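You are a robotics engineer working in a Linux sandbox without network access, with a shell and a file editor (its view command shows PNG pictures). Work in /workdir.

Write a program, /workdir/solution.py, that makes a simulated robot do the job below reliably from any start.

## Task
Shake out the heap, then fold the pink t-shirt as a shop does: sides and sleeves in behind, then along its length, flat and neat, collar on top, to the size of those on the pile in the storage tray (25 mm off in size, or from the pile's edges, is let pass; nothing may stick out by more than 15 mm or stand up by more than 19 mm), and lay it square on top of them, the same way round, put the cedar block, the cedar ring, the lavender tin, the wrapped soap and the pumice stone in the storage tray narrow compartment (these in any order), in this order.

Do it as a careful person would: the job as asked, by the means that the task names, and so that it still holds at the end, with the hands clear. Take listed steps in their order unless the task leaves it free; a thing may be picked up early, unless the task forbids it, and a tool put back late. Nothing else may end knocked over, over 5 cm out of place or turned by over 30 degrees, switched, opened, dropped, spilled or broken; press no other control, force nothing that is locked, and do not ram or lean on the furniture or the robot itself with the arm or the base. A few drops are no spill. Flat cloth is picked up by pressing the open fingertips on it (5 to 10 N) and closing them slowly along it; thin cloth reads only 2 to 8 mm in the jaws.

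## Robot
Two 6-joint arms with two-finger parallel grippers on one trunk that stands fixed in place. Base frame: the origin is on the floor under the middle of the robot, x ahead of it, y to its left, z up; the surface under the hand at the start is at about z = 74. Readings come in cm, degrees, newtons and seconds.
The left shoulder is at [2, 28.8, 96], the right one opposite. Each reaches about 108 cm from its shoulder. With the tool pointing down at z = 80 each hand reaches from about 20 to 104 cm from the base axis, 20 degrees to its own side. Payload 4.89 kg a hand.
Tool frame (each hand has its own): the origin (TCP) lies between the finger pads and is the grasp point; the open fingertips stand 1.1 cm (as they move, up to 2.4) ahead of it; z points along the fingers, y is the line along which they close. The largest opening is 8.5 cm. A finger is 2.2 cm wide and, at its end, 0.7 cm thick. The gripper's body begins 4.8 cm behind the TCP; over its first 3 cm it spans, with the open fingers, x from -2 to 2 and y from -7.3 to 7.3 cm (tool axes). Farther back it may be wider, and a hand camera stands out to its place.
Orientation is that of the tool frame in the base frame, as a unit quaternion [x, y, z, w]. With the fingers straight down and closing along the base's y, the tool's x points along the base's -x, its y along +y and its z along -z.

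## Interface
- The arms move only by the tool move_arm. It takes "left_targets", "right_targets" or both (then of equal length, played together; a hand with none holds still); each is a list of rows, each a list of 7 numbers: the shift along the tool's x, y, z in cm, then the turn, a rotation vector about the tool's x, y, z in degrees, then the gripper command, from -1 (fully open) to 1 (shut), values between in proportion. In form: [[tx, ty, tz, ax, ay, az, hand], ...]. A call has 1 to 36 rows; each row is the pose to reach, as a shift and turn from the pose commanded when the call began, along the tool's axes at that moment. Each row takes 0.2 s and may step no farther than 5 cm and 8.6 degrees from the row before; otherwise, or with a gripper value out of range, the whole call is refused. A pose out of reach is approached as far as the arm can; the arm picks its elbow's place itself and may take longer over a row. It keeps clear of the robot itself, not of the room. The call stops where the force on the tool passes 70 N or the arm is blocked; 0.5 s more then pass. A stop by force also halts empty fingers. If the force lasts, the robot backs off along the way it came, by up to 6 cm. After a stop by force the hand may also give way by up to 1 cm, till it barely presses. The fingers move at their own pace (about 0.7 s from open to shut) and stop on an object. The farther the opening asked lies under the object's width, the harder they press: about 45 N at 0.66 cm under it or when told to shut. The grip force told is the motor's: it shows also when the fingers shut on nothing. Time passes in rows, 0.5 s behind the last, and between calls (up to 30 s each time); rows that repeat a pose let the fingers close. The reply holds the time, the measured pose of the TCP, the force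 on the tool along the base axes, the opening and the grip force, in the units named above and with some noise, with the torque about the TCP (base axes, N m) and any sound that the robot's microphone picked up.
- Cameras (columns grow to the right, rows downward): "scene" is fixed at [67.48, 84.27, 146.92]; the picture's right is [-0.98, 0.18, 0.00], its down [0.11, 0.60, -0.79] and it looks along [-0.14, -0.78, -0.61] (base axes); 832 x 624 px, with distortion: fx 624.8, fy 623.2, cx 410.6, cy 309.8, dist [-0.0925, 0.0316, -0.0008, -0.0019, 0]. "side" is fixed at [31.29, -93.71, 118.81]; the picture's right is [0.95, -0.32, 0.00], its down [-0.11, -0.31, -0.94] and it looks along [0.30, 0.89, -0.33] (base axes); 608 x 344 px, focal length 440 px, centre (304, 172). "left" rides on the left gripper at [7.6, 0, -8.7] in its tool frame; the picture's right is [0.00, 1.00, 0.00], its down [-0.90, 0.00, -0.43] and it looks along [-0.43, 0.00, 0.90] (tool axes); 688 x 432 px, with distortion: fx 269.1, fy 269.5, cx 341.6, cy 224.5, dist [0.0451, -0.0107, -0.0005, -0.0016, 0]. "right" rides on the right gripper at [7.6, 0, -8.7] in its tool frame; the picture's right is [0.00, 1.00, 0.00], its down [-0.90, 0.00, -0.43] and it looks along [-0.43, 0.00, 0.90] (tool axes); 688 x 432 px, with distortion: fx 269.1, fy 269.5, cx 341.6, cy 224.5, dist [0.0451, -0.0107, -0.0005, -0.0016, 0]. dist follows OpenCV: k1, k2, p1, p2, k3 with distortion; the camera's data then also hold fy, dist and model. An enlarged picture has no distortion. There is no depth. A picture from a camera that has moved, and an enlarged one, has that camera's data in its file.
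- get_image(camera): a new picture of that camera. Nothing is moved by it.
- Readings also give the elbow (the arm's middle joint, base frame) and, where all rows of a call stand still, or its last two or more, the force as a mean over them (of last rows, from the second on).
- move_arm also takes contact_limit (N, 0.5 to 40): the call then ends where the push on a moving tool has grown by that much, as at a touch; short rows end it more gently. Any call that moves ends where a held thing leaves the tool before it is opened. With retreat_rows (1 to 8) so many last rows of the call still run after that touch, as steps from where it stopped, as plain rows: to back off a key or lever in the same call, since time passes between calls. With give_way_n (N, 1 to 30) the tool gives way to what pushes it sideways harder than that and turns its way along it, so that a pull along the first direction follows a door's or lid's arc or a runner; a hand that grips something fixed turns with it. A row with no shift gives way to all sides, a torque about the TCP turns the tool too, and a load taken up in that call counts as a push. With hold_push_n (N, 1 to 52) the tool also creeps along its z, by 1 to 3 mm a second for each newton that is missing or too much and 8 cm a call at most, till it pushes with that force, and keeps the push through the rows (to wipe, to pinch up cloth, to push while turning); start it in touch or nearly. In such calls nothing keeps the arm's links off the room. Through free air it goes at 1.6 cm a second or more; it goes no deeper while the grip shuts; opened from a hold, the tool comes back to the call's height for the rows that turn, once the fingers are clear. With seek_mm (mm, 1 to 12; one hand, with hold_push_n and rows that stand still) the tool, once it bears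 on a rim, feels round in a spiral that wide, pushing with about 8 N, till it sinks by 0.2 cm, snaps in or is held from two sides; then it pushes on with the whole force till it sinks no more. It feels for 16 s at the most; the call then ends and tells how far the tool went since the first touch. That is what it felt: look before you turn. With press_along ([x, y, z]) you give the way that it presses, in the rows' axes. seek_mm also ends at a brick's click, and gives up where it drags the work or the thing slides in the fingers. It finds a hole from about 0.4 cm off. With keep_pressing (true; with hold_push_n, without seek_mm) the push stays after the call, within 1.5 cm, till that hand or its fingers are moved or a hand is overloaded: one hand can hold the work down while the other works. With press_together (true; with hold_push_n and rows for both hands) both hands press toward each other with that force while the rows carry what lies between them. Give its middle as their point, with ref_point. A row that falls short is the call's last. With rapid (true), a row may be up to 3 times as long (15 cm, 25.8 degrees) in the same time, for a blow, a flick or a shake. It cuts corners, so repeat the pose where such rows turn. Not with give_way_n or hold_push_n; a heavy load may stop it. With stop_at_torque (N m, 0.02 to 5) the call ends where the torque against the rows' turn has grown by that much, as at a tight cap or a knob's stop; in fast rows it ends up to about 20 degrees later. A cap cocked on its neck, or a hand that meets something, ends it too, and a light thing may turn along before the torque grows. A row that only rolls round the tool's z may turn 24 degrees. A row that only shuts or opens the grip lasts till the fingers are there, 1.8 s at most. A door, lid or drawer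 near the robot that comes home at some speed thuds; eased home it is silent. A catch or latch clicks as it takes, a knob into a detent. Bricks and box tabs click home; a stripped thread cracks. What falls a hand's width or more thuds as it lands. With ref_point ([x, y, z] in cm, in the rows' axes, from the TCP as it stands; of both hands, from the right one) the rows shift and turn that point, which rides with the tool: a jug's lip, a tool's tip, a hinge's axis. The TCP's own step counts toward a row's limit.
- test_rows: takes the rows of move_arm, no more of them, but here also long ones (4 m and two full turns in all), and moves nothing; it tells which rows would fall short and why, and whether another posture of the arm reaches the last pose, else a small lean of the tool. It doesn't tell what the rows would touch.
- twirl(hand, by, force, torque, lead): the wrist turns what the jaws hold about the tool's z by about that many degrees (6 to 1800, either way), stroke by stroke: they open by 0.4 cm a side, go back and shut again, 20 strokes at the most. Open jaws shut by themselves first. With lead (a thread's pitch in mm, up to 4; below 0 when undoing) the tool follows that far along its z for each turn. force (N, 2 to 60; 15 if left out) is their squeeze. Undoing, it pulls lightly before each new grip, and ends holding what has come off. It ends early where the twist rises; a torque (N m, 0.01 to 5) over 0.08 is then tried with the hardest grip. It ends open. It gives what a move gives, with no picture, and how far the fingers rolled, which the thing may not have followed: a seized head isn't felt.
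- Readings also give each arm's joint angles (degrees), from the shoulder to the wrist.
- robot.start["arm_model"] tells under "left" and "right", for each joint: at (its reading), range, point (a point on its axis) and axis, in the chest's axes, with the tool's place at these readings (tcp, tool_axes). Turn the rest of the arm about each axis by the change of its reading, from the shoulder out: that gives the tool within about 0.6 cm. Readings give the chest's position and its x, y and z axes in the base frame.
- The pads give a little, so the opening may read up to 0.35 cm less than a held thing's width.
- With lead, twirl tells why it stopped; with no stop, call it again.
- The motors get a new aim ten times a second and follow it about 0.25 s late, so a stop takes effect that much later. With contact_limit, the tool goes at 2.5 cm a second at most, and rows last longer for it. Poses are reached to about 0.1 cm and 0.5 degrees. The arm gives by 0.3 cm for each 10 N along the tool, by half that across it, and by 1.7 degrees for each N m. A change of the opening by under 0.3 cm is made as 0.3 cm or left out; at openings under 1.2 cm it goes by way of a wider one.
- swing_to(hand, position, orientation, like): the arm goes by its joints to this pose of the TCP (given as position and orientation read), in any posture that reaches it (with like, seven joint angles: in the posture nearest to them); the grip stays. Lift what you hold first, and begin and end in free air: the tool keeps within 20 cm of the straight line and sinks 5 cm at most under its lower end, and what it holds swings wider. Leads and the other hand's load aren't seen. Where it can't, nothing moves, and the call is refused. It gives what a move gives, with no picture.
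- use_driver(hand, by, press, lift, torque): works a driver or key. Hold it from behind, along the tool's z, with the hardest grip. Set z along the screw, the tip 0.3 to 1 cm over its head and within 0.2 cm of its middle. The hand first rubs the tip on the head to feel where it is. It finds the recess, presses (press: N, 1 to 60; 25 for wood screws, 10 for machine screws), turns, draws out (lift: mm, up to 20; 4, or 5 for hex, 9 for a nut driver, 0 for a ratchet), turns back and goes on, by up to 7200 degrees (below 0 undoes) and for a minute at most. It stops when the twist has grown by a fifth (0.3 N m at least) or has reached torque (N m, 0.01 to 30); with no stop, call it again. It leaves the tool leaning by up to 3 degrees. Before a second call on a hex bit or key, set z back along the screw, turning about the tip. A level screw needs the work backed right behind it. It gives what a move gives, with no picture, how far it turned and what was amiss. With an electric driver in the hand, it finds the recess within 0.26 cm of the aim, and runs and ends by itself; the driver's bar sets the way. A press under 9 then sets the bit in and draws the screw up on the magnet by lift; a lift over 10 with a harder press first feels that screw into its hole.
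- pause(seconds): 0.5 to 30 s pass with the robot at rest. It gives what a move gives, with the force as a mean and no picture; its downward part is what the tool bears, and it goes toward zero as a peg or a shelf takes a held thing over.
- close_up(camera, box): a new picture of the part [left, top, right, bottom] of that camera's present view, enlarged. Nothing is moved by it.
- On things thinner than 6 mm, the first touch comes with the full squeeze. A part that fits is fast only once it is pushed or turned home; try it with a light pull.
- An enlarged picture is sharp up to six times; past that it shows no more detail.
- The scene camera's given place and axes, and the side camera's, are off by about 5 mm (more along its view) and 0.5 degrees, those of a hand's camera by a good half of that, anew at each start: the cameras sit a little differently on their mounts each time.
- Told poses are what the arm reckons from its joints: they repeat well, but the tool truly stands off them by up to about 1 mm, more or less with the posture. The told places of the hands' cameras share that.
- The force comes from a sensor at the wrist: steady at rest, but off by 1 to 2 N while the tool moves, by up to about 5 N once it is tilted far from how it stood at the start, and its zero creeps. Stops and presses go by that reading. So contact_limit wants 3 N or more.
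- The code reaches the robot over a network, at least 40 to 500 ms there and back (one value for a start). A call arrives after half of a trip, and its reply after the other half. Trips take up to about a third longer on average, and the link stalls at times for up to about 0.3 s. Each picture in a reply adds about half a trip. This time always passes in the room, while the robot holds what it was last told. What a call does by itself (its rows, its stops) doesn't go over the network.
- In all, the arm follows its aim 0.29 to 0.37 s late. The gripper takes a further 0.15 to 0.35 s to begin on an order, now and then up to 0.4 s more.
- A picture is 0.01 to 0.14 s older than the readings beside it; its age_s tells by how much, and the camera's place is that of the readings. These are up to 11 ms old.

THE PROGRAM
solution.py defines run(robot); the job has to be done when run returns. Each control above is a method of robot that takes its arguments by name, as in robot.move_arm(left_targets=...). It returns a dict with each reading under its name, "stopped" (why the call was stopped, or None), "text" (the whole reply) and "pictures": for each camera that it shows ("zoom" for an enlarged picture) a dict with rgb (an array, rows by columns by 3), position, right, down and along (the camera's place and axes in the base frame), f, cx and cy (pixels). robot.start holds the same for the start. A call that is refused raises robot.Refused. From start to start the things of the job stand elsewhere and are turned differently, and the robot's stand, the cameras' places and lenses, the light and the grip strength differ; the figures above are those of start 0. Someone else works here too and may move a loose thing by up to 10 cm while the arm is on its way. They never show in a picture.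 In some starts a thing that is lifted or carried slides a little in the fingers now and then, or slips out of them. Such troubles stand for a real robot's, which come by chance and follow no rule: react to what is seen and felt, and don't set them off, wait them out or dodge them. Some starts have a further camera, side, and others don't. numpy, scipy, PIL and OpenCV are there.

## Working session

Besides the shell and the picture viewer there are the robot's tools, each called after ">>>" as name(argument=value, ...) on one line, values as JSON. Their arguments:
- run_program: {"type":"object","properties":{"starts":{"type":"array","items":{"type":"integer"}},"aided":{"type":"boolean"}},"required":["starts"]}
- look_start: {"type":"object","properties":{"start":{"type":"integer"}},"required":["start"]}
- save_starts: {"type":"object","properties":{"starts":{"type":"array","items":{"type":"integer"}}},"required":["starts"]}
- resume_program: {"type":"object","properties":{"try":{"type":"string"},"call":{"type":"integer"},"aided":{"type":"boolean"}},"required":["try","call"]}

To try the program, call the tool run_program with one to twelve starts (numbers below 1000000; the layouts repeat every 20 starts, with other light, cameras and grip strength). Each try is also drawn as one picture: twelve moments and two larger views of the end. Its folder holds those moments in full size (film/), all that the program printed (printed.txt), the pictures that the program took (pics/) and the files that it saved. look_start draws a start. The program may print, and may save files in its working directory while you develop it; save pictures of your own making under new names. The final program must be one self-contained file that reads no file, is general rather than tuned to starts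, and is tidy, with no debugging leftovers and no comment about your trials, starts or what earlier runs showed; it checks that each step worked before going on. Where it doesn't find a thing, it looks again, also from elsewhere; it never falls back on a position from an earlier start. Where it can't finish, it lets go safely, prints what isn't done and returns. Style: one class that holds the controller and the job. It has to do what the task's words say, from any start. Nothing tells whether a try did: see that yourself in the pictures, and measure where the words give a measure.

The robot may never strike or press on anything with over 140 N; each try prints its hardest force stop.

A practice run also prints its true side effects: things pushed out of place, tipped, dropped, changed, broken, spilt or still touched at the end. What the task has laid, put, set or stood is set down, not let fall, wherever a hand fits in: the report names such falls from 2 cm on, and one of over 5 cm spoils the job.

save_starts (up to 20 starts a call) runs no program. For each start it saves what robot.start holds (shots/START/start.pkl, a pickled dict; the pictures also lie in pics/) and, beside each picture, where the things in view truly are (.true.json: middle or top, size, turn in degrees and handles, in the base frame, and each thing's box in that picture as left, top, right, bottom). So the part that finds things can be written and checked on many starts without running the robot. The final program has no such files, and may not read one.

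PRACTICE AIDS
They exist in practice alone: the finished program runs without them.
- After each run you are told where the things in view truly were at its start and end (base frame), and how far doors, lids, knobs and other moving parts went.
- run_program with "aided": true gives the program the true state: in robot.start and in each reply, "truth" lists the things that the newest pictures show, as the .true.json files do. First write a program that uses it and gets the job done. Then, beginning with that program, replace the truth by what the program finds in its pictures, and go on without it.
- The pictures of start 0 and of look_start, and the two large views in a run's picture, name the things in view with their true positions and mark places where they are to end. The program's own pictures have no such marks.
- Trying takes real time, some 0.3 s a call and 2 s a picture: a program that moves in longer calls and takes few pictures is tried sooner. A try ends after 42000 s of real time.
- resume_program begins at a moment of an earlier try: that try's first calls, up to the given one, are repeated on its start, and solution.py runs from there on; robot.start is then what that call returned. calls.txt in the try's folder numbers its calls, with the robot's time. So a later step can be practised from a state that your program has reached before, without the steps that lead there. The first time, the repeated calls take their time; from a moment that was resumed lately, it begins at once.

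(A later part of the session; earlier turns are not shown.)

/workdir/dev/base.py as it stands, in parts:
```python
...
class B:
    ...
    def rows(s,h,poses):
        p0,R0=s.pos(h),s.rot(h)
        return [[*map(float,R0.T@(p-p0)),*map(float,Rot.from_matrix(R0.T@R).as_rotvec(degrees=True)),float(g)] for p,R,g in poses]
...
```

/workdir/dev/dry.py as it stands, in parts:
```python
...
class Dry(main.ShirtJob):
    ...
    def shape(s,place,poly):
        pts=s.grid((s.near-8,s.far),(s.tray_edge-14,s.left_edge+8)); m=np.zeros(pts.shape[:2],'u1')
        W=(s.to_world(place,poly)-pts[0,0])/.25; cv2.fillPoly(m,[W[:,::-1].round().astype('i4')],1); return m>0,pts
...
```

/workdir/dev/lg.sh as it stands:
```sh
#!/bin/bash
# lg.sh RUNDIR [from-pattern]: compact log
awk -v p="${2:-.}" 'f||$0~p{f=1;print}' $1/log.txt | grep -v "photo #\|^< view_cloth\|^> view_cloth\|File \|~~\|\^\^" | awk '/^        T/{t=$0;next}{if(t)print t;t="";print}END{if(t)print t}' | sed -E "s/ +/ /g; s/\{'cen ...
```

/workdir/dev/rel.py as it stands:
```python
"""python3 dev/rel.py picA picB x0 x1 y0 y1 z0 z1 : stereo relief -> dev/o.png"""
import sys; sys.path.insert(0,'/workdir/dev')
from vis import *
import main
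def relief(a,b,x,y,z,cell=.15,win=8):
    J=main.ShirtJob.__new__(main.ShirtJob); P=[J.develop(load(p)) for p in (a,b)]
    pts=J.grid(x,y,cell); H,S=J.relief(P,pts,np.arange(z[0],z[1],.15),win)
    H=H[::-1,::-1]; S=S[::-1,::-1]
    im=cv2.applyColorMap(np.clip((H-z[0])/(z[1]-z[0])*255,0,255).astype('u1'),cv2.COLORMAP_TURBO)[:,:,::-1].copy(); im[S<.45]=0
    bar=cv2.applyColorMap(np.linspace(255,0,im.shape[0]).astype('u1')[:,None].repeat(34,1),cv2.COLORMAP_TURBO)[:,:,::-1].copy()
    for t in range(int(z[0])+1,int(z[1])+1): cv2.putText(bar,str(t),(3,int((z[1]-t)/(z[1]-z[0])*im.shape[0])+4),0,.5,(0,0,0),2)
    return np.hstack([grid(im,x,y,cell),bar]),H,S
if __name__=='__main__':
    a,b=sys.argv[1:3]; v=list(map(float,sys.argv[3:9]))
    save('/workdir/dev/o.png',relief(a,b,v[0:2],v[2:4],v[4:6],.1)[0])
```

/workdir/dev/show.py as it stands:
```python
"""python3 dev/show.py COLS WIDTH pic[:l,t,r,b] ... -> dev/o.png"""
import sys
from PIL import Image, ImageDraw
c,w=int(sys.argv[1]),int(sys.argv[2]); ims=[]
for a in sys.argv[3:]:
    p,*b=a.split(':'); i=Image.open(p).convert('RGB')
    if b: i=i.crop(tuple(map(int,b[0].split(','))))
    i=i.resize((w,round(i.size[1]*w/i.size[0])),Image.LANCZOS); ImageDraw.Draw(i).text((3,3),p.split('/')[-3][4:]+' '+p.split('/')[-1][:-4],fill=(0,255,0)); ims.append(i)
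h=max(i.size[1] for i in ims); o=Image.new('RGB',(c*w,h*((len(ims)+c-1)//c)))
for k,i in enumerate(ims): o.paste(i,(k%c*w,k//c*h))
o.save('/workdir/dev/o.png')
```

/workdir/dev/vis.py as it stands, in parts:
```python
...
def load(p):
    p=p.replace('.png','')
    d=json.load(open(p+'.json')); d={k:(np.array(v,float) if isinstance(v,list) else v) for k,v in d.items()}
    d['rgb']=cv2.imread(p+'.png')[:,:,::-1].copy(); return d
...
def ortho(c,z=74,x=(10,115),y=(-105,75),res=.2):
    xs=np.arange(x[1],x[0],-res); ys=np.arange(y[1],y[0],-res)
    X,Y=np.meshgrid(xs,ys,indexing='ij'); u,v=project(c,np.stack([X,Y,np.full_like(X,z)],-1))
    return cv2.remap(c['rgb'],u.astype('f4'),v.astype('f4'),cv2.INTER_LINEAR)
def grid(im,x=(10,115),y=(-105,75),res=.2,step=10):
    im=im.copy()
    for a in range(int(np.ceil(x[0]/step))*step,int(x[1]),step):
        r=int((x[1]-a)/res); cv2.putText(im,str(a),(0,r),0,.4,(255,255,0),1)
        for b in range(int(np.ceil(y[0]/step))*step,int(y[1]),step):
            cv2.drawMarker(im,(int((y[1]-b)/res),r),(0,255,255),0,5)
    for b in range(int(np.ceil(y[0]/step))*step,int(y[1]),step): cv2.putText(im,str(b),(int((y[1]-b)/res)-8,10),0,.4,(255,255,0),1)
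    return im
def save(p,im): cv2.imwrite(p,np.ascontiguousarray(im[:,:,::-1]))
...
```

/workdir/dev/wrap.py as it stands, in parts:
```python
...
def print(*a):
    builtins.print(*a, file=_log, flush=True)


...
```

View /workdir/dev/o.png

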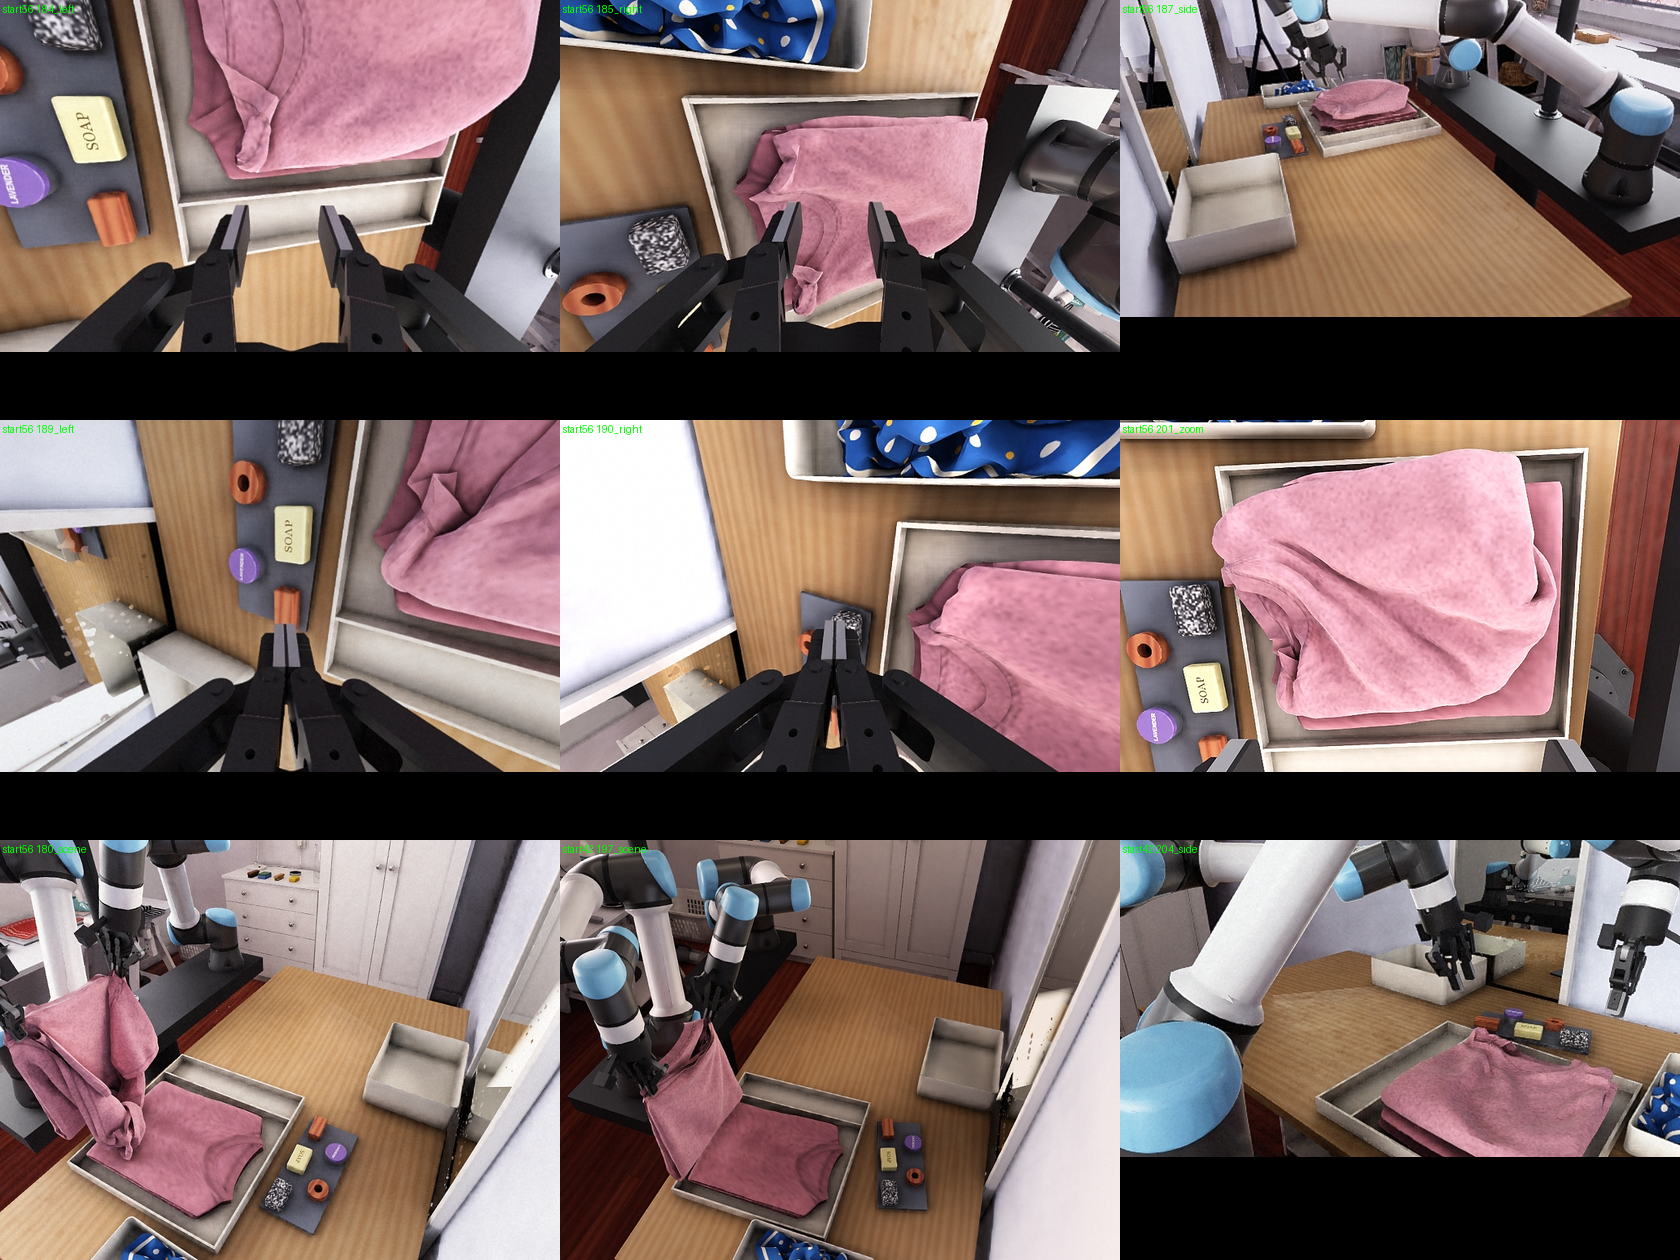

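```bash
cd /workdir; for s in 42 56; do echo == $s; dev/lg.sh runs/015_start$s "> fold_first_side" | awk '/> lay_on_pile/{exit}1' | grep -v "fit_part\|end_of\|measure_fold\|widths" | cut -c1-200; done
```

```text
== 42
> fold_first_side ([67.5 -17.7] [66.8 42.8]) 
> pinch_line ([67.5 -17.7] [66.8 42.8]) 
> pinch ({left:[66.8 42.8 74.0 -89.3 0.0 0.0] right:[67.5 -17.7 74.0 90.7 0.0 0.0]} 6.0 0.280) 
 7655s c235.5 #119 n10 | l [66.8 42.5 73.9 -89.1 0.0 -0.3] F[0.4 -0.9 -0.1] w6.0 g0 | r [67.6 -17.6 73.9 90.8 0.1 0.2] F[-0.2 0.2 0.6] w6.04 g0 
 7815s c240.7 #120 n13 {hold_push_n:9} | l [66.8 42.7 74.1 -89.0 0.3 0.2] e0.5 F[0.3 -0.6 8.8] w1.45 g2 | r [67.5 -17.7 74.2 90.8 0.1 0.1] F[0.3 0.5 8.9] w1.45 g2 
 T ([36.0 -21.2 75.1] [72.7 -20.2 74.2] [85.2 34.7 74.1] [46.0 33.1 74.9] [53.2 45.8 74.2]) top_z: 76.3, lies_open: 0.83}
 7979s c246.5 #121 n1 | l [66.8 42.8 74.1 -89.5 0.1 -0.2] F[-0.2 0.0 8.6] w0.48 g9 | r [67.5 -17.7 74.2 90.6 0.1 0.1] F[-0.8 0.4 9.1] w0.36 g40 
 T ([36.6 -21.2 75.1] [72.5 -20.2 74.2] [85.0 35.0 74.1] [46.4 33.1 74.9] [53.6 45.8 74.2]) top_z: 76.5, lies_open: 0.82}
 8073s c250.4 #122 n16 | l [88.0 42.8 126.6 -90.1 25.2 4.7] e0.5 F[1.2 -2.4 -0.9] w0.44 g7 | r [88.0 -20.4 126.6 90.1 29.7 3.1] F[-0.1 3.2 -1.1] w0.36 g39 
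 T ([84.9 -21.9 91.1] [90.1 -21.9 121.7] [91.0 32.5 109.4] [83.8 29.9 80.0] [88.3 45.1 112.8]) top_z: 128.5, lies_open: 0.12}
 8216s c256.4 #124 n25 | l [37.9 41.5 75.3 -89.8 5.5 0.2] F[0.8 1.1 -0.2] w0.44 g8 | r [38.1 -19.2 75.2 90.1 20.0 -0.4] F[-0.1 0.0 0.1] w0.36 g40 
 T ([72.8 -21.9 74.3] [43.4 -20.7 74.7] [55.4 32.3 74.9] [82.3 29.6 74.1] [50.5 44.8 74.2]) top_z: 77.4, lies_open: 0.76}
> release ({left:1 right:-1} 3.0) 
 8266s c259.5 #126 n7 | l [37.4 41.4 92.0 -89.8 4.6 -0.2] F[0.3 0.3 -1.3] w3.04 g0 | r [36.3 -19.2 91.9 90.1 20.0 -0.3] F[-0.3 -0.1 -0.3] w2.96 g0 
 T ([72.7 -21.9 74.3] [43.6 -20.6 74.7] [55.4 32.3 74.9] [82.3 29.6 74.1] [50.6 44.8 74.2]) top_z: 76.8, lies_open: 0.77}
 8270s c261.4 #127 n6 | l [58.6 31.6 116.7 -90.2 -0.1 0.1] F[0.0 -0.6 -0.1] w8.52 g0 | r [58.6 -7.4 116.9 89.8 0.1 0.4] F[-0.7 -0.1 -0.1] w8.52 g0 
> fold_second_side ([49.5 12.3 90.0] <(352, 390)> <(352, 390, 2)>) 
> pinch ({left:[81.9 29.8 74.1 -89.7 -2.8 -0.0] right:[72.7 -19.8 74.1 90.3 -2.8 -0.0]} 4.6 0.280 {left:[80.1 29.8 74.1 -89.7 -7.0 -0.0] right:[70.9 -19.8 74.1 90.3 -7.0 -0.0]}) 
 8295s c264.8 #131 n10 | l [81.9 29.9 74.3 -89.6 -2.7 0.1] F[1.2 -0.7 0.1] w4.61 g0 | r [72.7 -19.8 74.4 90.4 -2.6 -0.0] F[-0.1 0.0 0.3] w4.61 g0 
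 T ([72.7 -21.9 74.3] [43.6 -20.6 74.7] [55.4 32.3 74.9] [82.3 29.5 74.1] [50.6 44.8 74.2]) top_z: 76.8, lies_open: 0.77}
 8382s c268.2 #132 n13 {hold_push_n:9} | l [80.3 29.8 74.0 -89.5 -6.3 -0.0] e0.7 F[5.0 1.1 8.9] w1.45 g2 | r [71.0 -19.8 74.1 89.8 -6.5 0.0] e0.6 F[3.7 0.2 7.8] w1.48 g2 
 T ([71.7 -21.8 75.1] [43.7 -20.5 74.7] [55.4 32.2 74.9] [80.7 29.5 75.2] [50.6 44.8 74.2]) top_z: 76.8, lies_open: 0.75}
 8565s c273.9 #133 n1 | l [80.1 29.8 74.0 -89.9 -6.9 0.1] F[-1.1 -1.4 9.5] w0.53 g5 | r [70.8 -19.8 74.1 90.3 -7.1 -0.3] F[-2.3 -0.5 9.0] w0.44 g12 
 T ([71.0 -21.8 75.1] [43.8 -20.5 74.7] [55.4 32.2 74.9] [80.2 29.6 75.3] [50.6 44.8 74.2]) top_z: 76.9, lies_open: 0.75}
 8713s c278.7 #134 n20 | l [48.2 29.6 75.0 -89.7 34.7 0.3] e0.5 F[0.0 1.4 0.1] w0.27 g40 | r [57.9 -19.9 75.1 90.1 35.1 0.4] F[-0.2 0.0 -0.4] w0.41 g10 
 T ([57.2 -21.9 76.1] [43.7 -20.5 74.7] [55.0 31.4 75.3] [47.5 29.3 76.1] [50.9 44.3 74.2]) top_z: 78.9, lies_open: 0.53}
> release ({left:1 right:-1} 3.0) 
 8781s c282.4 #136 n7 | l [45.3 29.6 92.0 -89.5 32.5 -0.0] F[0.7 0.1 -0.6] w2.99 g0 | r [55.0 -19.9 91.9 89.7 35.0 -0.5] F[-0.1 0.3 -0.6] w2.99 g0 
 T ([56.0 -21.6 75.3] [43.7 -20.5 74.7] [54.5 31.4 75.2] [47.4 28.5 75.9] [50.7 44.2 74.2]) top_z: 78.9, lies_open: 0.54}
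 8785s c284.1 #137 n5 | l [58.5 31.6 116.8 -90.0 0.0 -0.3] F[-0.3 -0.4 -0.2] w8.52 g0 | r [58.4 -7.2 116.8 90.2 0.1 0.1] F[-0.9 0.0 0.0] w8.52 g0 
 28.8]
> fold_hem ([49.5 12.0 90.3] [69.6 28.8] <(352, 390)> <(352, 390, 2)>) 
> pinch ({left:[60.8 -20.9 74.2 0.3 -12.0 4.1] right:[38.5 -21.1 74.2 0.3 -0.0 4.1]} 5.0 0.5 {left:[60.8 -18.9 74.2 0.3 -12.1 10.3] right:[38.5 -19.1 74.2 0.3 -0.1 10.3]}) 
 8832s c289.1 #141 n13 | l [60.8 -20.7 74.2 0.5 -11.8 4.5] F[-0.3 -1.0 0.4] w5.03 g0 | r [38.5 -21.1 74.5 0.5 -0.2 4.2] F[0.1 0.5 -0.1] w5.0 g0 
 T ([56.1 -21.7 75.2] [43.7 -20.5 74.7] [54.5 31.4 75.2] [47.4 28.5 75.9] [50.7 44.2 74.2]) top_z: 78.9, lies_open: 0.54}
 8920s c292.4 #142 n13 {hold_push_n:9} | l [60.7 -19.0 74.4 0.0 -12.2 9.7] e0.5 F[-0.5 -3.2 8.2] w1.63 g2 | r [38.6 -19.0 74.2 0.5 0.1 10.1] e0.6 F[-0.1 -1.3 4.3] w1.68 g2 
 T ([56.5 -21.3 75.2] [43.6 -20.1 74.9] [54.6 31.4 75.2] [47.4 28.5 75.9] [50.7 44.2 74.2]) top_z: 78.9, lies_open: 0.54}
 9086s c298.2 #143 n1 | l [60.7 -18.8 74.3 0.1 -12.1 10.3] F[-0.5 -0.6 9.4] w0.83 g6 | r [38.6 -18.9 74.3 0.3 0.2 10.6] F[-0.6 2.5 8.0] w0.32 g40 
 T ([56.6 -21.2 75.9] [43.2 -20.1 75.7] [54.6 31.4 75.2] [47.4 28.5 75.9] [50.7 44.2 74.2]) top_z: 78.9, lies_open: 0.53}
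 9154s c300.4 #144 n7 | r [38.4 -21.0 73.7 0.2 -0.2 3.6] F[-0.3 5.0 2.8] w7.04 g0 
 T ([56.6 -21.2 75.9] [43.4 -21.0 74.7] [54.6 31.4 75.2] [47.4 28.5 75.9] [50.7 44.2 74.2]) top_z: 78.9, lies_open: 0.54}
 9256s c303.9 #146 n13 {hold_push_n:9} | r [38.5 -19.1 74.2 0.3 0.2 10.6] e0.6 F[-0.6 -2.0 7.2] w1.6 g0 
 T ([56.6 -21.3 75.9] [43.3 -21.0 75.5] [54.6 31.4 75.2] [47.4 28.4 75.9] [50.5 44.1 74.2]) top_z: 78.9, lies_open: 0.53}
 9320s c306.0 #148 n1 | r [38.5 -19.0 74.3 0.3 -0.0 10.9] F[-0.5 0.3 7.3] w0.56 g28 
 T ([56.6 -21.3 75.9] [43.0 -20.7 75.8] [54.5 31.2 75.3] [47.3 28.1 75.9] [50.2 43.9 74.2]) top_z: 78.9, lies_open: 0.53}
 9520s c312.0 #150 n25 | l [61.1 10.6 91.9 0.5 -12.1 -0.2] e0.5 F[-0.6 -0.7 0.0] w0.36 g32 | r [37.8 10.5 92.0 0.5 0.0 -0.1] F[0.1 -0.4 -0.3] w0.53 g27 
 T ([57.0 13.5 94.2] [42.8 9.5 93.5] [53.7 23.3 75.3] [46.6 20.1 75.8] [49.2 35.9 74.2]) top_z: 95.3, lies_open: 0.33}
 9667s c315.4 #153 n11 | l [59.2 27.9 76.0 0.0 -11.9 -23.8] F[-0.1 -1.6 1.3] w0.36 g33 | r [36.1 27.7 76.0 0.4 0.3 -23.7] F[-0.8 -0.2 0.4] w0.53 g26 
 T ([56.6 30.7 76.0] [41.1 27.7 77.7] [53.8 24.4 74.7] [46.1 21.3 75.5] [49.0 36.6 74.2]) top_z: 79.1, lies_open: 0.3}
> release ({left:1 right:-1} 3.0) 
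 9766s c318.5 #155 n7 | l [60.3 29.8 92.0 0.1 -11.9 -0.2] F[-0.5 -1.0 -0.2] w3.04 g0 | r [36.0 29.8 91.9 0.2 0.2 -0.2] F[-0.9 -0.1 -0.3] w2.99 g0 
 T ([56.6 30.8 75.4] [40.7 31.3 76.4] [53.8 24.3 74.8] [46.1 21.2 75.6] [49.0 36.6 74.2]) top_z: 78.3, lies_open: 0.3}
 9774s c320.9 #156 n8 | l [58.5 31.6 116.9 -90.2 -0.1 0.1] F[0.2 -0.4 -1.3] w8.48 g0 | r [58.5 -7.2 116.8 89.8 -0.2 0.0] F[-0.2 0.3 -0.7] w8.52 g0 
> find_tray () 
 9784s c323.6 #160 n6 | r [52.8 -43.7 117.7 89.9 -0.1 -9.5] F[-0.9 0.1 0.0] w8.52 g0 
== 56
> fold_first_side ([62.5 -0.4] [58.2 59.6]) 
> pinch_line ([62.5 -0.4] [58.2 59.6]) 
> pinch ({left:[58.2 59.6 74.0 -85.9 0.0 0.0] right:[62.5 -0.4 74.0 94.1 0.0 0.0]} 6.0 0.280) 
 7786s c238.3 #105 n10 | l [58.3 59.5 73.9 -85.9 -0.1 -0.4] F[-0.3 -0.5 0.8] w5.96 g0 | r [62.4 -0.6 74.0 94.1 0.2 -0.3] F[-0.2 -0.1 0.2] w5.99 g0 
 T ([29.7 -4.8 74.9] [69.9 -1.6 74.5] [67.3 50.2 74.1] [44.0 50.0 74.9] [40.7 62.8 74.6]) top_z: 77.7, lies_open: 0.8}
 7880s c242.3 #106 n13 {hold_push_n:9} | l [58.3 59.5 74.1 -85.8 0.1 0.2] e0.5 F[-1.1 -0.4 7.5] w1.48 g1 | r [62.6 -0.4 74.2 94.2 0.1 0.3] e0.5 F[-0.7 -0.4 8.5] w1.57 g2 
 T ([32.3 -5.3 74.8] [67.7 -1.8 74.4] [66.5 50.5 74.1] [45.0 49.5 74.9] [42.9 63.1 74.3]) top_z: 78.0, lies_open: 0.77}
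 7951s c245.0 #107 n1 | l [58.3 59.5 74.1 -85.9 0.2 0.4] F[-1.3 -0.4 7.0] w0.36 g40 | r [62.6 -0.4 74.1 94.2 0.1 0.3] F[0.3 0.0 8.0] w0.36 g40 
 T ([33.3 -5.3 75.0] [67.3 -1.9 74.5] [66.2 50.5 74.1] [45.4 49.4 74.9] [43.4 63.0 74.3]) top_z: 78.0, lies_open: 0.75}
 8051s c249.2 #108 n16 | l [83.6 58.6 126.6 -90.1 19.4 7.5] F[1.1 -2.1 0.0] w0.36 g39 | r [83.8 -4.6 126.4 89.8 29.7 9.1] e0.7 F[0.0 4.2 -2.7] w0.36 g40 
 T ([83.7 -5.0 90.5] [84.3 -5.0 121.2] [85.0 49.8 111.0] [80.5 46.2 77.9] [82.7 61.5 111.8]) top_z: 129.1, lies_open: 0.11}
 8211s c255.7 #110 n25 | l [33.4 57.2 75.2 -90.1 4.3 0.1] F[0.2 0.8 0.1] w0.36 g40 | r [33.6 -3.5 75.2 90.1 20.1 -0.4] F[0.5 0.7 -0.7] w0.36 g40 
 T ([68.3 -5.9 74.2] [38.6 -4.7 74.7] [49.4 49.3 74.8] [79.5 45.6 74.2] [47.0 61.2 74.2]) top_z: 77.8, lies_open: 0.77}
> release ({left:1 right:-1} 3.0) 
 8278s c259.2 #112 n7 | l [33.1 57.1 92.0 -90.1 3.7 -0.0] F[0.5 0.6 0.1] w2.95 g0 | r [31.8 -3.5 92.0 90.1 20.0 0.2] F[0.0 0.9 -1.3] w2.95 g0 
 T ([68.3 -5.9 74.2] [38.9 -4.5 74.7] [49.4 49.2 74.8] [79.5 45.6 74.2] [47.1 61.3 74.2]) top_z: 77.0, lies_open: 0.78}
 8282s c261.4 #113 n6 | l [54.1 47.4 116.7 -89.8 -0.2 -0.0] F[-0.2 0.5 -0.2] w8.51 g0 | r [54.0 8.5 116.8 90.0 0.0 -0.2] F[0.0 0.1 -0.1] w8.51 g0 
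> fold_second_side ([45.0 27.9 90.0] <(352, 385)> <(352, 385, 2)>) 
> pinch ({left:[78.0 46.6 74.1 -89.3 -2.8 -0.0] right:[68.4 -3.7 74.1 90.7 -2.8 -0.0]} 4.6 0.280 {left:[76.2 46.6 74.1 -89.3 -7.0 -0.1] right:[66.6 -3.7 74.1 90.7 -7.0 -0.1]}) 
 8307s c266.2 #117 n10 | l [78.1 46.6 74.4 -89.4 -2.6 -0.2] F[0.1 -0.1 0.5] w4.55 g0 | r [68.4 -3.6 74.4 90.6 -2.8 0.1] F[-0.8 -0.1 0.2] w4.61 g0 
 T ([68.3 -5.9 74.2] [38.9 -4.5 74.7] [49.4 49.2 74.8] [79.5 45.6 74.2] [47.1 61.3 74.2]) top_z: 77.0, lies_open: 0.78}
 8392s c269.8 #118 n13 {hold_push_n:9} | l [76.4 46.7 74.1 -89.2 -6.5 0.1] e0.7 F[3.4 0.0 7.2] w1.48 g1 | r [66.8 -3.6 74.1 90.5 -6.5 -0.0] e0.7 F[2.2 -0.9 7.3] w1.28 g0 
 T ([68.0 -5.7 74.2] [39.0 -4.5 74.7] [49.4 49.2 74.8] [77.0 45.6 74.2] [47.1 61.3 74.2]) top_z: 77.0, lies_open: 0.77}
 8579s c275.8 #119 n1 | l [76.2 46.7 74.0 -89.2 -7.1 0.2] F[-2.6 -0.3 8.7] w0.29 g40 | r [66.7 -3.6 74.1 90.4 -7.0 -0.2] F[-0.5 0.8 8.9] w0.32 g12 
 T ([66.9 -6.2 74.3] [39.0 -4.5 74.7] [49.4 49.2 74.8] [76.3 45.6 74.1] [47.1 61.3 74.2]) top_z: 77.0, lies_open: 0.76}
 8748s c281.4 #120 n23 | l [41.5 46.3 75.0 -89.3 13.9 0.2] e0.5 F[1.4 1.5 0.6] w0.29 g40 | r [52.2 -4.0 75.0 90.9 34.9 0.6] e0.5 F[0.6 1.2 -1.6] w0.29 g9 
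 T ([52.1 -6.5 75.3] [39.0 -4.5 74.7] [49.2 48.9 74.5] [41.5 45.3 75.2] [47.1 61.1 74.3]) top_z: 78.2, lies_open: 0.53}
> release ({left:1 right:-1} 3.0) 
 8840s c284.9 #122 n7 | l [40.2 46.3 92.0 -89.4 11.3 0.1] F[1.1 0.8 -0.3] w3.01 g0 | r [49.3 -4.1 92.0 90.7 35.1 -0.1] F[0.3 1.5 -2.0] w2.95 g0 
 T ([51.4 -6.4 75.4] [39.0 -4.4 74.7] [49.3 48.9 74.5] [41.6 45.8 75.4] [47.1 61.1 74.3]) top_z: 78.3, lies_open: 0.54}
 8844s c286.9 #123 n5 | l [54.1 47.5 116.8 -89.8 -0.1 -0.1] F[0.1 0.1 0.5] w8.51 g0 | r [54.0 8.6 116.9 90.3 0.2 0.0] F[-0.5 -0.2 0.3] w8.51 g0 
 28.5]
> fold_hem ([44.7 28.2 90.5] [69.9 28.2] <(352, 385)> <(352, 385, 2)>) 
> pinch ({left:[56.1 -4.9 74.2 0.5 -12.0 4.1] right:[34.0 -5.1 74.2 0.5 -0.0 4.1]} 5.0 0.5 {left:[56.1 -2.9 74.2 0.5 -12.1 10.3] right:[34.0 -3.1 74.2 0.5 -0.1 10.3]}) 
 8877s c292.3 #127 n13 | l [56.0 -5.0 74.5 0.1 -11.8 4.1] F[-0.7 -1.1 1.8] w5.0 g0 | r [33.8 -5.1 74.4 0.3 -0.2 3.9] F[-0.4 0.3 0.1] w5.04 g0 
 T ([51.4 -6.4 75.4] [39.0 -4.4 74.7] [49.3 48.9 74.5] [41.6 45.8 75.4] [47.1 61.1 74.3]) top_z: 78.3, lies_open: 0.53}
 8973s c295.9 #128 n13 {hold_push_n:9} | l [56.0 -3.1 74.4 0.5 -12.0 9.6] e0.5 F[-0.7 -5.5 8.6] w1.67 g2 | r [34.0 -3.0 74.2 0.3 -0.0 10.3] e0.7 F[-0.3 -2.3 4.1] w1.67 g1 
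 T ([51.8 -5.8 75.4] [39.0 -3.9 74.8] [49.3 48.9 74.5] [41.6 45.8 75.4] [47.1 61.1 74.3]) top_z: 78.3, lies_open: 0.53}
 9028s c297.7 #129 n1 | l [56.0 -2.9 74.3 0.6 -12.1 10.4] F[-1.2 -1.4 9.1] w0.32 g40 | r [34.1 -2.9 74.3 0.8 0.0 10.9] F[0.7 -0.1 8.0] w0.32 g40 
 T ([52.6 -5.2 75.6] [38.8 -3.9 75.3] [49.3 48.9 74.5] [41.7 45.8 75.4] [47.1 61.1 74.3]) top_z: 78.3, lies_open: 0.53}
 9083s c300.2 #130 n7 | l [56.2 -5.0 73.9 0.3 -12.0 2.5] F[-2.0 5.0 9.3] w7.27 g1 | r [33.9 -5.1 73.6 0.5 -0.1 3.6] F[-0.7 2.6 1.1] w6.97 g0 
 T ([51.9 -5.6 75.3] [39.0 -4.2 74.7] [49.3 48.9 74.5] [41.6 45.8 75.4] [47.1 61.1 74.3]) top_z: 78.3, lies_open: 0.53}
 9191s c303.8 #131 n13 {hold_push_n:9} | l [56.0 -3.0 74.4 1.0 -12.1 11.2] F[-0.5 -3.6 4.9] w1.67 g2 | r [34.0 -3.1 74.2 0.2 -0.1 10.4] e0.6 F[0.3 -2.2 3.0] w1.67 g2 
 T ([51.6 -5.6 75.4] [39.0 -4.4 74.8] [49.3 48.9 74.5] [41.6 45.8 75.4] [47.1 61.1 74.3]) top_z: 78.3, lies_open: 0.53}
 9360s c309.7 #132 n1 | l [56.0 -2.8 74.3 1.2 -12.4 11.9] F[0.2 -0.4 4.7] w0.49 g7 | r [34.0 -3.1 74.3 0.2 0.1 10.6] F[-1.2 0.8 5.3] w0.43 g24 
 T ([51.7 -5.5 75.5] [38.8 -4.2 75.3] [49.3 48.9 74.5] [41.6 45.7 75.4] [47.0 61.1 74.3]) top_z: 78.3, lies_open: 0.53}
 9483s c313.1 #133 n7 | r [34.0 -5.7 74.9 0.3 -0.0 0.3] e1.5 F[-4.5 -13.3 43.9] w8.57 g19 
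 T ([51.7 -5.5 75.5] [38.8 -4.7 74.7] [49.3 48.9 74.5] [41.6 45.7 75.4] [47.0 61.1 74.3]) top_z: 78.3, lies_open: 0.53}
 9644s c317.2 #135 n13 {hold_push_n:9} | r [33.9 -2.5 74.6 0.7 -0.2 13.8] e0.6 F[-0.3 -0.2 -1.1] w1.64 g0 
 T ([51.6 -5.5 75.5] [38.7 -4.4 74.7] [49.3 48.9 74.5] [41.6 45.7 75.4] [47.0 61.1 74.3]) top_z: 78.3, lies_open: 0.53}
 9729s c319.7 #137 n1 | r [33.9 -2.5 74.6 0.7 -0.3 14.0] F[-0.3 -0.2 -0.8] w0.29 g40 
 T ([51.6 -5.5 75.5] [38.2 -4.3 75.0] [49.3 48.9 74.5] [41.6 45.7 75.4] [47.0 61.1 74.3]) top_z: 78.3, lies_open: 0.53}
 9935s c327.9 #139 n33 | l [56.4 6.8 92.6 0.5 -11.8 -0.0] F[-0.6 -1.3 0.2] w0.4 g4 | r [33.5 6.5 92.8 0.7 -0.0 0.2] F[0.3 -0.4 -0.6] w0.29 g40 
 T ([51.9 6.9 93.5] [38.0 5.4 93.3] [47.6 21.9 74.5] [40.1 18.3 75.4] [44.6 34.0 74.3]) top_z: 95.1, lies_open: 0.33}
 10064s c332.7 #142 n12 | l [53.2 25.4 76.0 0.4 -11.6 -21.5] F[-1.1 -1.0 0.5] w0.43 g5 | r [30.3 25.3 76.0 0.6 0.1 -21.7] F[0.1 -0.6 1.8] w0.29 g40 
 T ([48.2 26.1 77.2] [34.8 24.6 77.1] [47.5 22.4 74.5] [40.0 18.9 75.4] [44.5 34.2 74.5]) top_z: 80.1, lies_open: 0.29}
> release ({left:1 right:-1} 3.0) 
 10149s c336.4 #144 n7 | l [54.4 27.3 92.0 0.2 -11.9 -0.0] F[-0.9 -0.6 -0.3] w3.04 g0 | r [30.3 27.1 92.0 0.6 0.2 -0.3] F[-0.4 0.3 0.0] w3.01 g0 
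 T ([48.3 26.9 76.1] [34.1 27.6 75.8] [47.5 22.4 74.5] [40.0 18.9 75.4] [44.5 34.3 74.4]) top_z: 80.1, lies_open: 0.29}
 10153s c338.8 #145 n7 | l [53.9 47.4 116.7 -89.9 -0.1 -0.2] F[0.4 -0.4 -0.3] w8.51 g0 | r [54.1 8.5 116.6 90.2 -0.1 0.2] F[-0.2 -0.4 -0.4] w8.51 g0 
> find_tray () 
 10166s c342.8 #149 n6 | r [47.6 -28.1 117.7 89.8 -0.3 -9.3] F[0.3 0.1 1.2] w8.51 g0 
```

```bash
cd /workdir; cat > dev/rel2.py <<'E'
"""python3 dev/rel2.py z0 z1 cell  picA,picB,x0,x1,y0,y1 ... : ortho + relief side by side"""
import sys; sys.path.insert(0,'/workdir/dev')
from vis import *
from rel import relief
z=list(map(float,sys.argv[1:3])); cell=float(sys.argv[3]); rows=[]
for a in sys.argv[4:]:
    A,B,*v=a.split(','); v=list(map(float,v)); x,y=v[:2],v[2:4]
    im,H,S=relief(A,B,x,y,z,cell,win=int(1.3/cell))
    rows.append(np.hstack([grid(ortho(load(p),z[0]+2,x,y,cell),x,y,cell)[:im.shape[0]] for p in (A,B)]+[im]))
    ok=S>.6; print(A[-24:],'median %.1f p90 %.1f p99 %.1f'%tuple(np.percentile(H[ok&(H>z[0]+.8)],[50,90,99])))
W=max(r.shape[1] for r in rows); save('/workdir/dev/o.png',np.vstack([np.pad(r,((0,0),(0,W-r.shape[1]),(0,0))) for r in rows]))
E
P=runs/015_start42/pics; Q=runs/015_start56/pics; R=runs/013_start7/pics; python3 dev/rel2.py 73.5 81 0.09 $P/175_left.png,$P/176_right.png,30,66,-3,42 $Q/162_left.png,$Q/163_right.png,25,61,-6,39 $R/121_left.png,$R/122_right.png,27,63,-30,15
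```

```text
tart42/pics/175_left.png median 76.4 p90 79.5 p99 80.9
tart56/pics/162_left.png median 76.2 p90 80.0 p99 80.9
start7/pics/121_left.png median 76.5 p90 80.9 p99 80.9
```

View /workdir/dev/o.png

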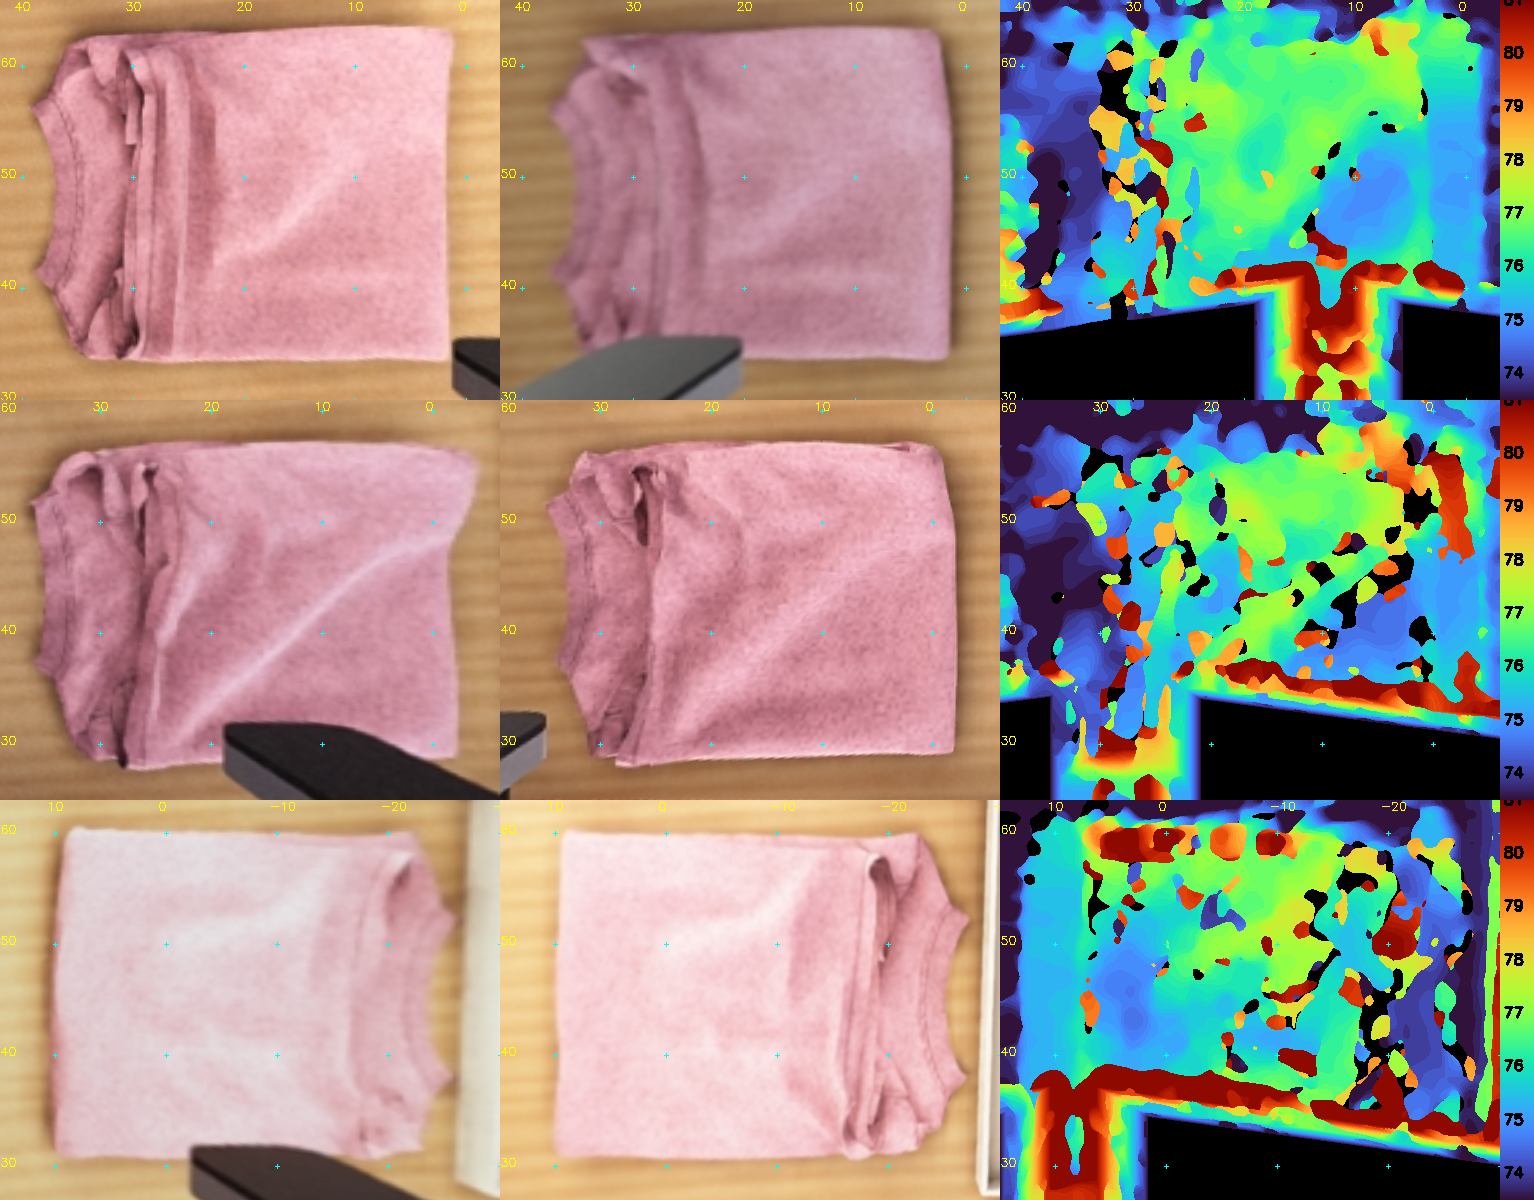

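```bash
cd /workdir; P=runs/015_start42/pics; Q=runs/015_start56/pics; ls $P | grep png | tr '\n' ' ' | cut -c560-1040; echo; ls $Q | grep png | tr '\n' ' ' | cut -c560-980; python3 dev/show.py 3 560 $P/170_right.png $P/169_scene.png:330,200,660,450 $P/172_scene.png:330,200,660,450 $Q/157_right.png $Q/156_scene.png:330,200,660,450 $Q/159_scene.png:330,200,660,450
```

```text
png 088_right.png 089_scene.png 096_scene.png 098_scene.png 100_scene.png 101_right.png 103_scene.png 105_scene.png 107_scene.png 109_scene.png 111_scene.png 113_scene.png 116_left.png 117_right.png 118_scene.png 124_scene.png 126_scene.png 128_scene.png 131_left.png 132_right.png 133_scene.png 139_scene.png 141_scene.png 144_left.png 145_right.png 146_scene.png 152_scene.png 155_left.png 156_right.png 157_scene.png 163_scene.png 165_scene.png 167_scene.png 169_scene.png 170_r

png 087_right.png 088_scene.png 095_scene.png 097_scene.png 099_scene.png 100_right.png 102_scene.png 104_scene.png 106_scene.png 108_scene.png 110_scene.png 112_scene.png 115_left.png 116_right.png 117_scene.png 123_scene.png 125_scene.png 128_left.png 129_right.png 130_scene.png 136_scene.png 139_left.png 140_right.png 141_scene.png 150_scene.png 152_scene.png 154_scene.png 156_scene.png 157_right.png 159_scene.png 
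```

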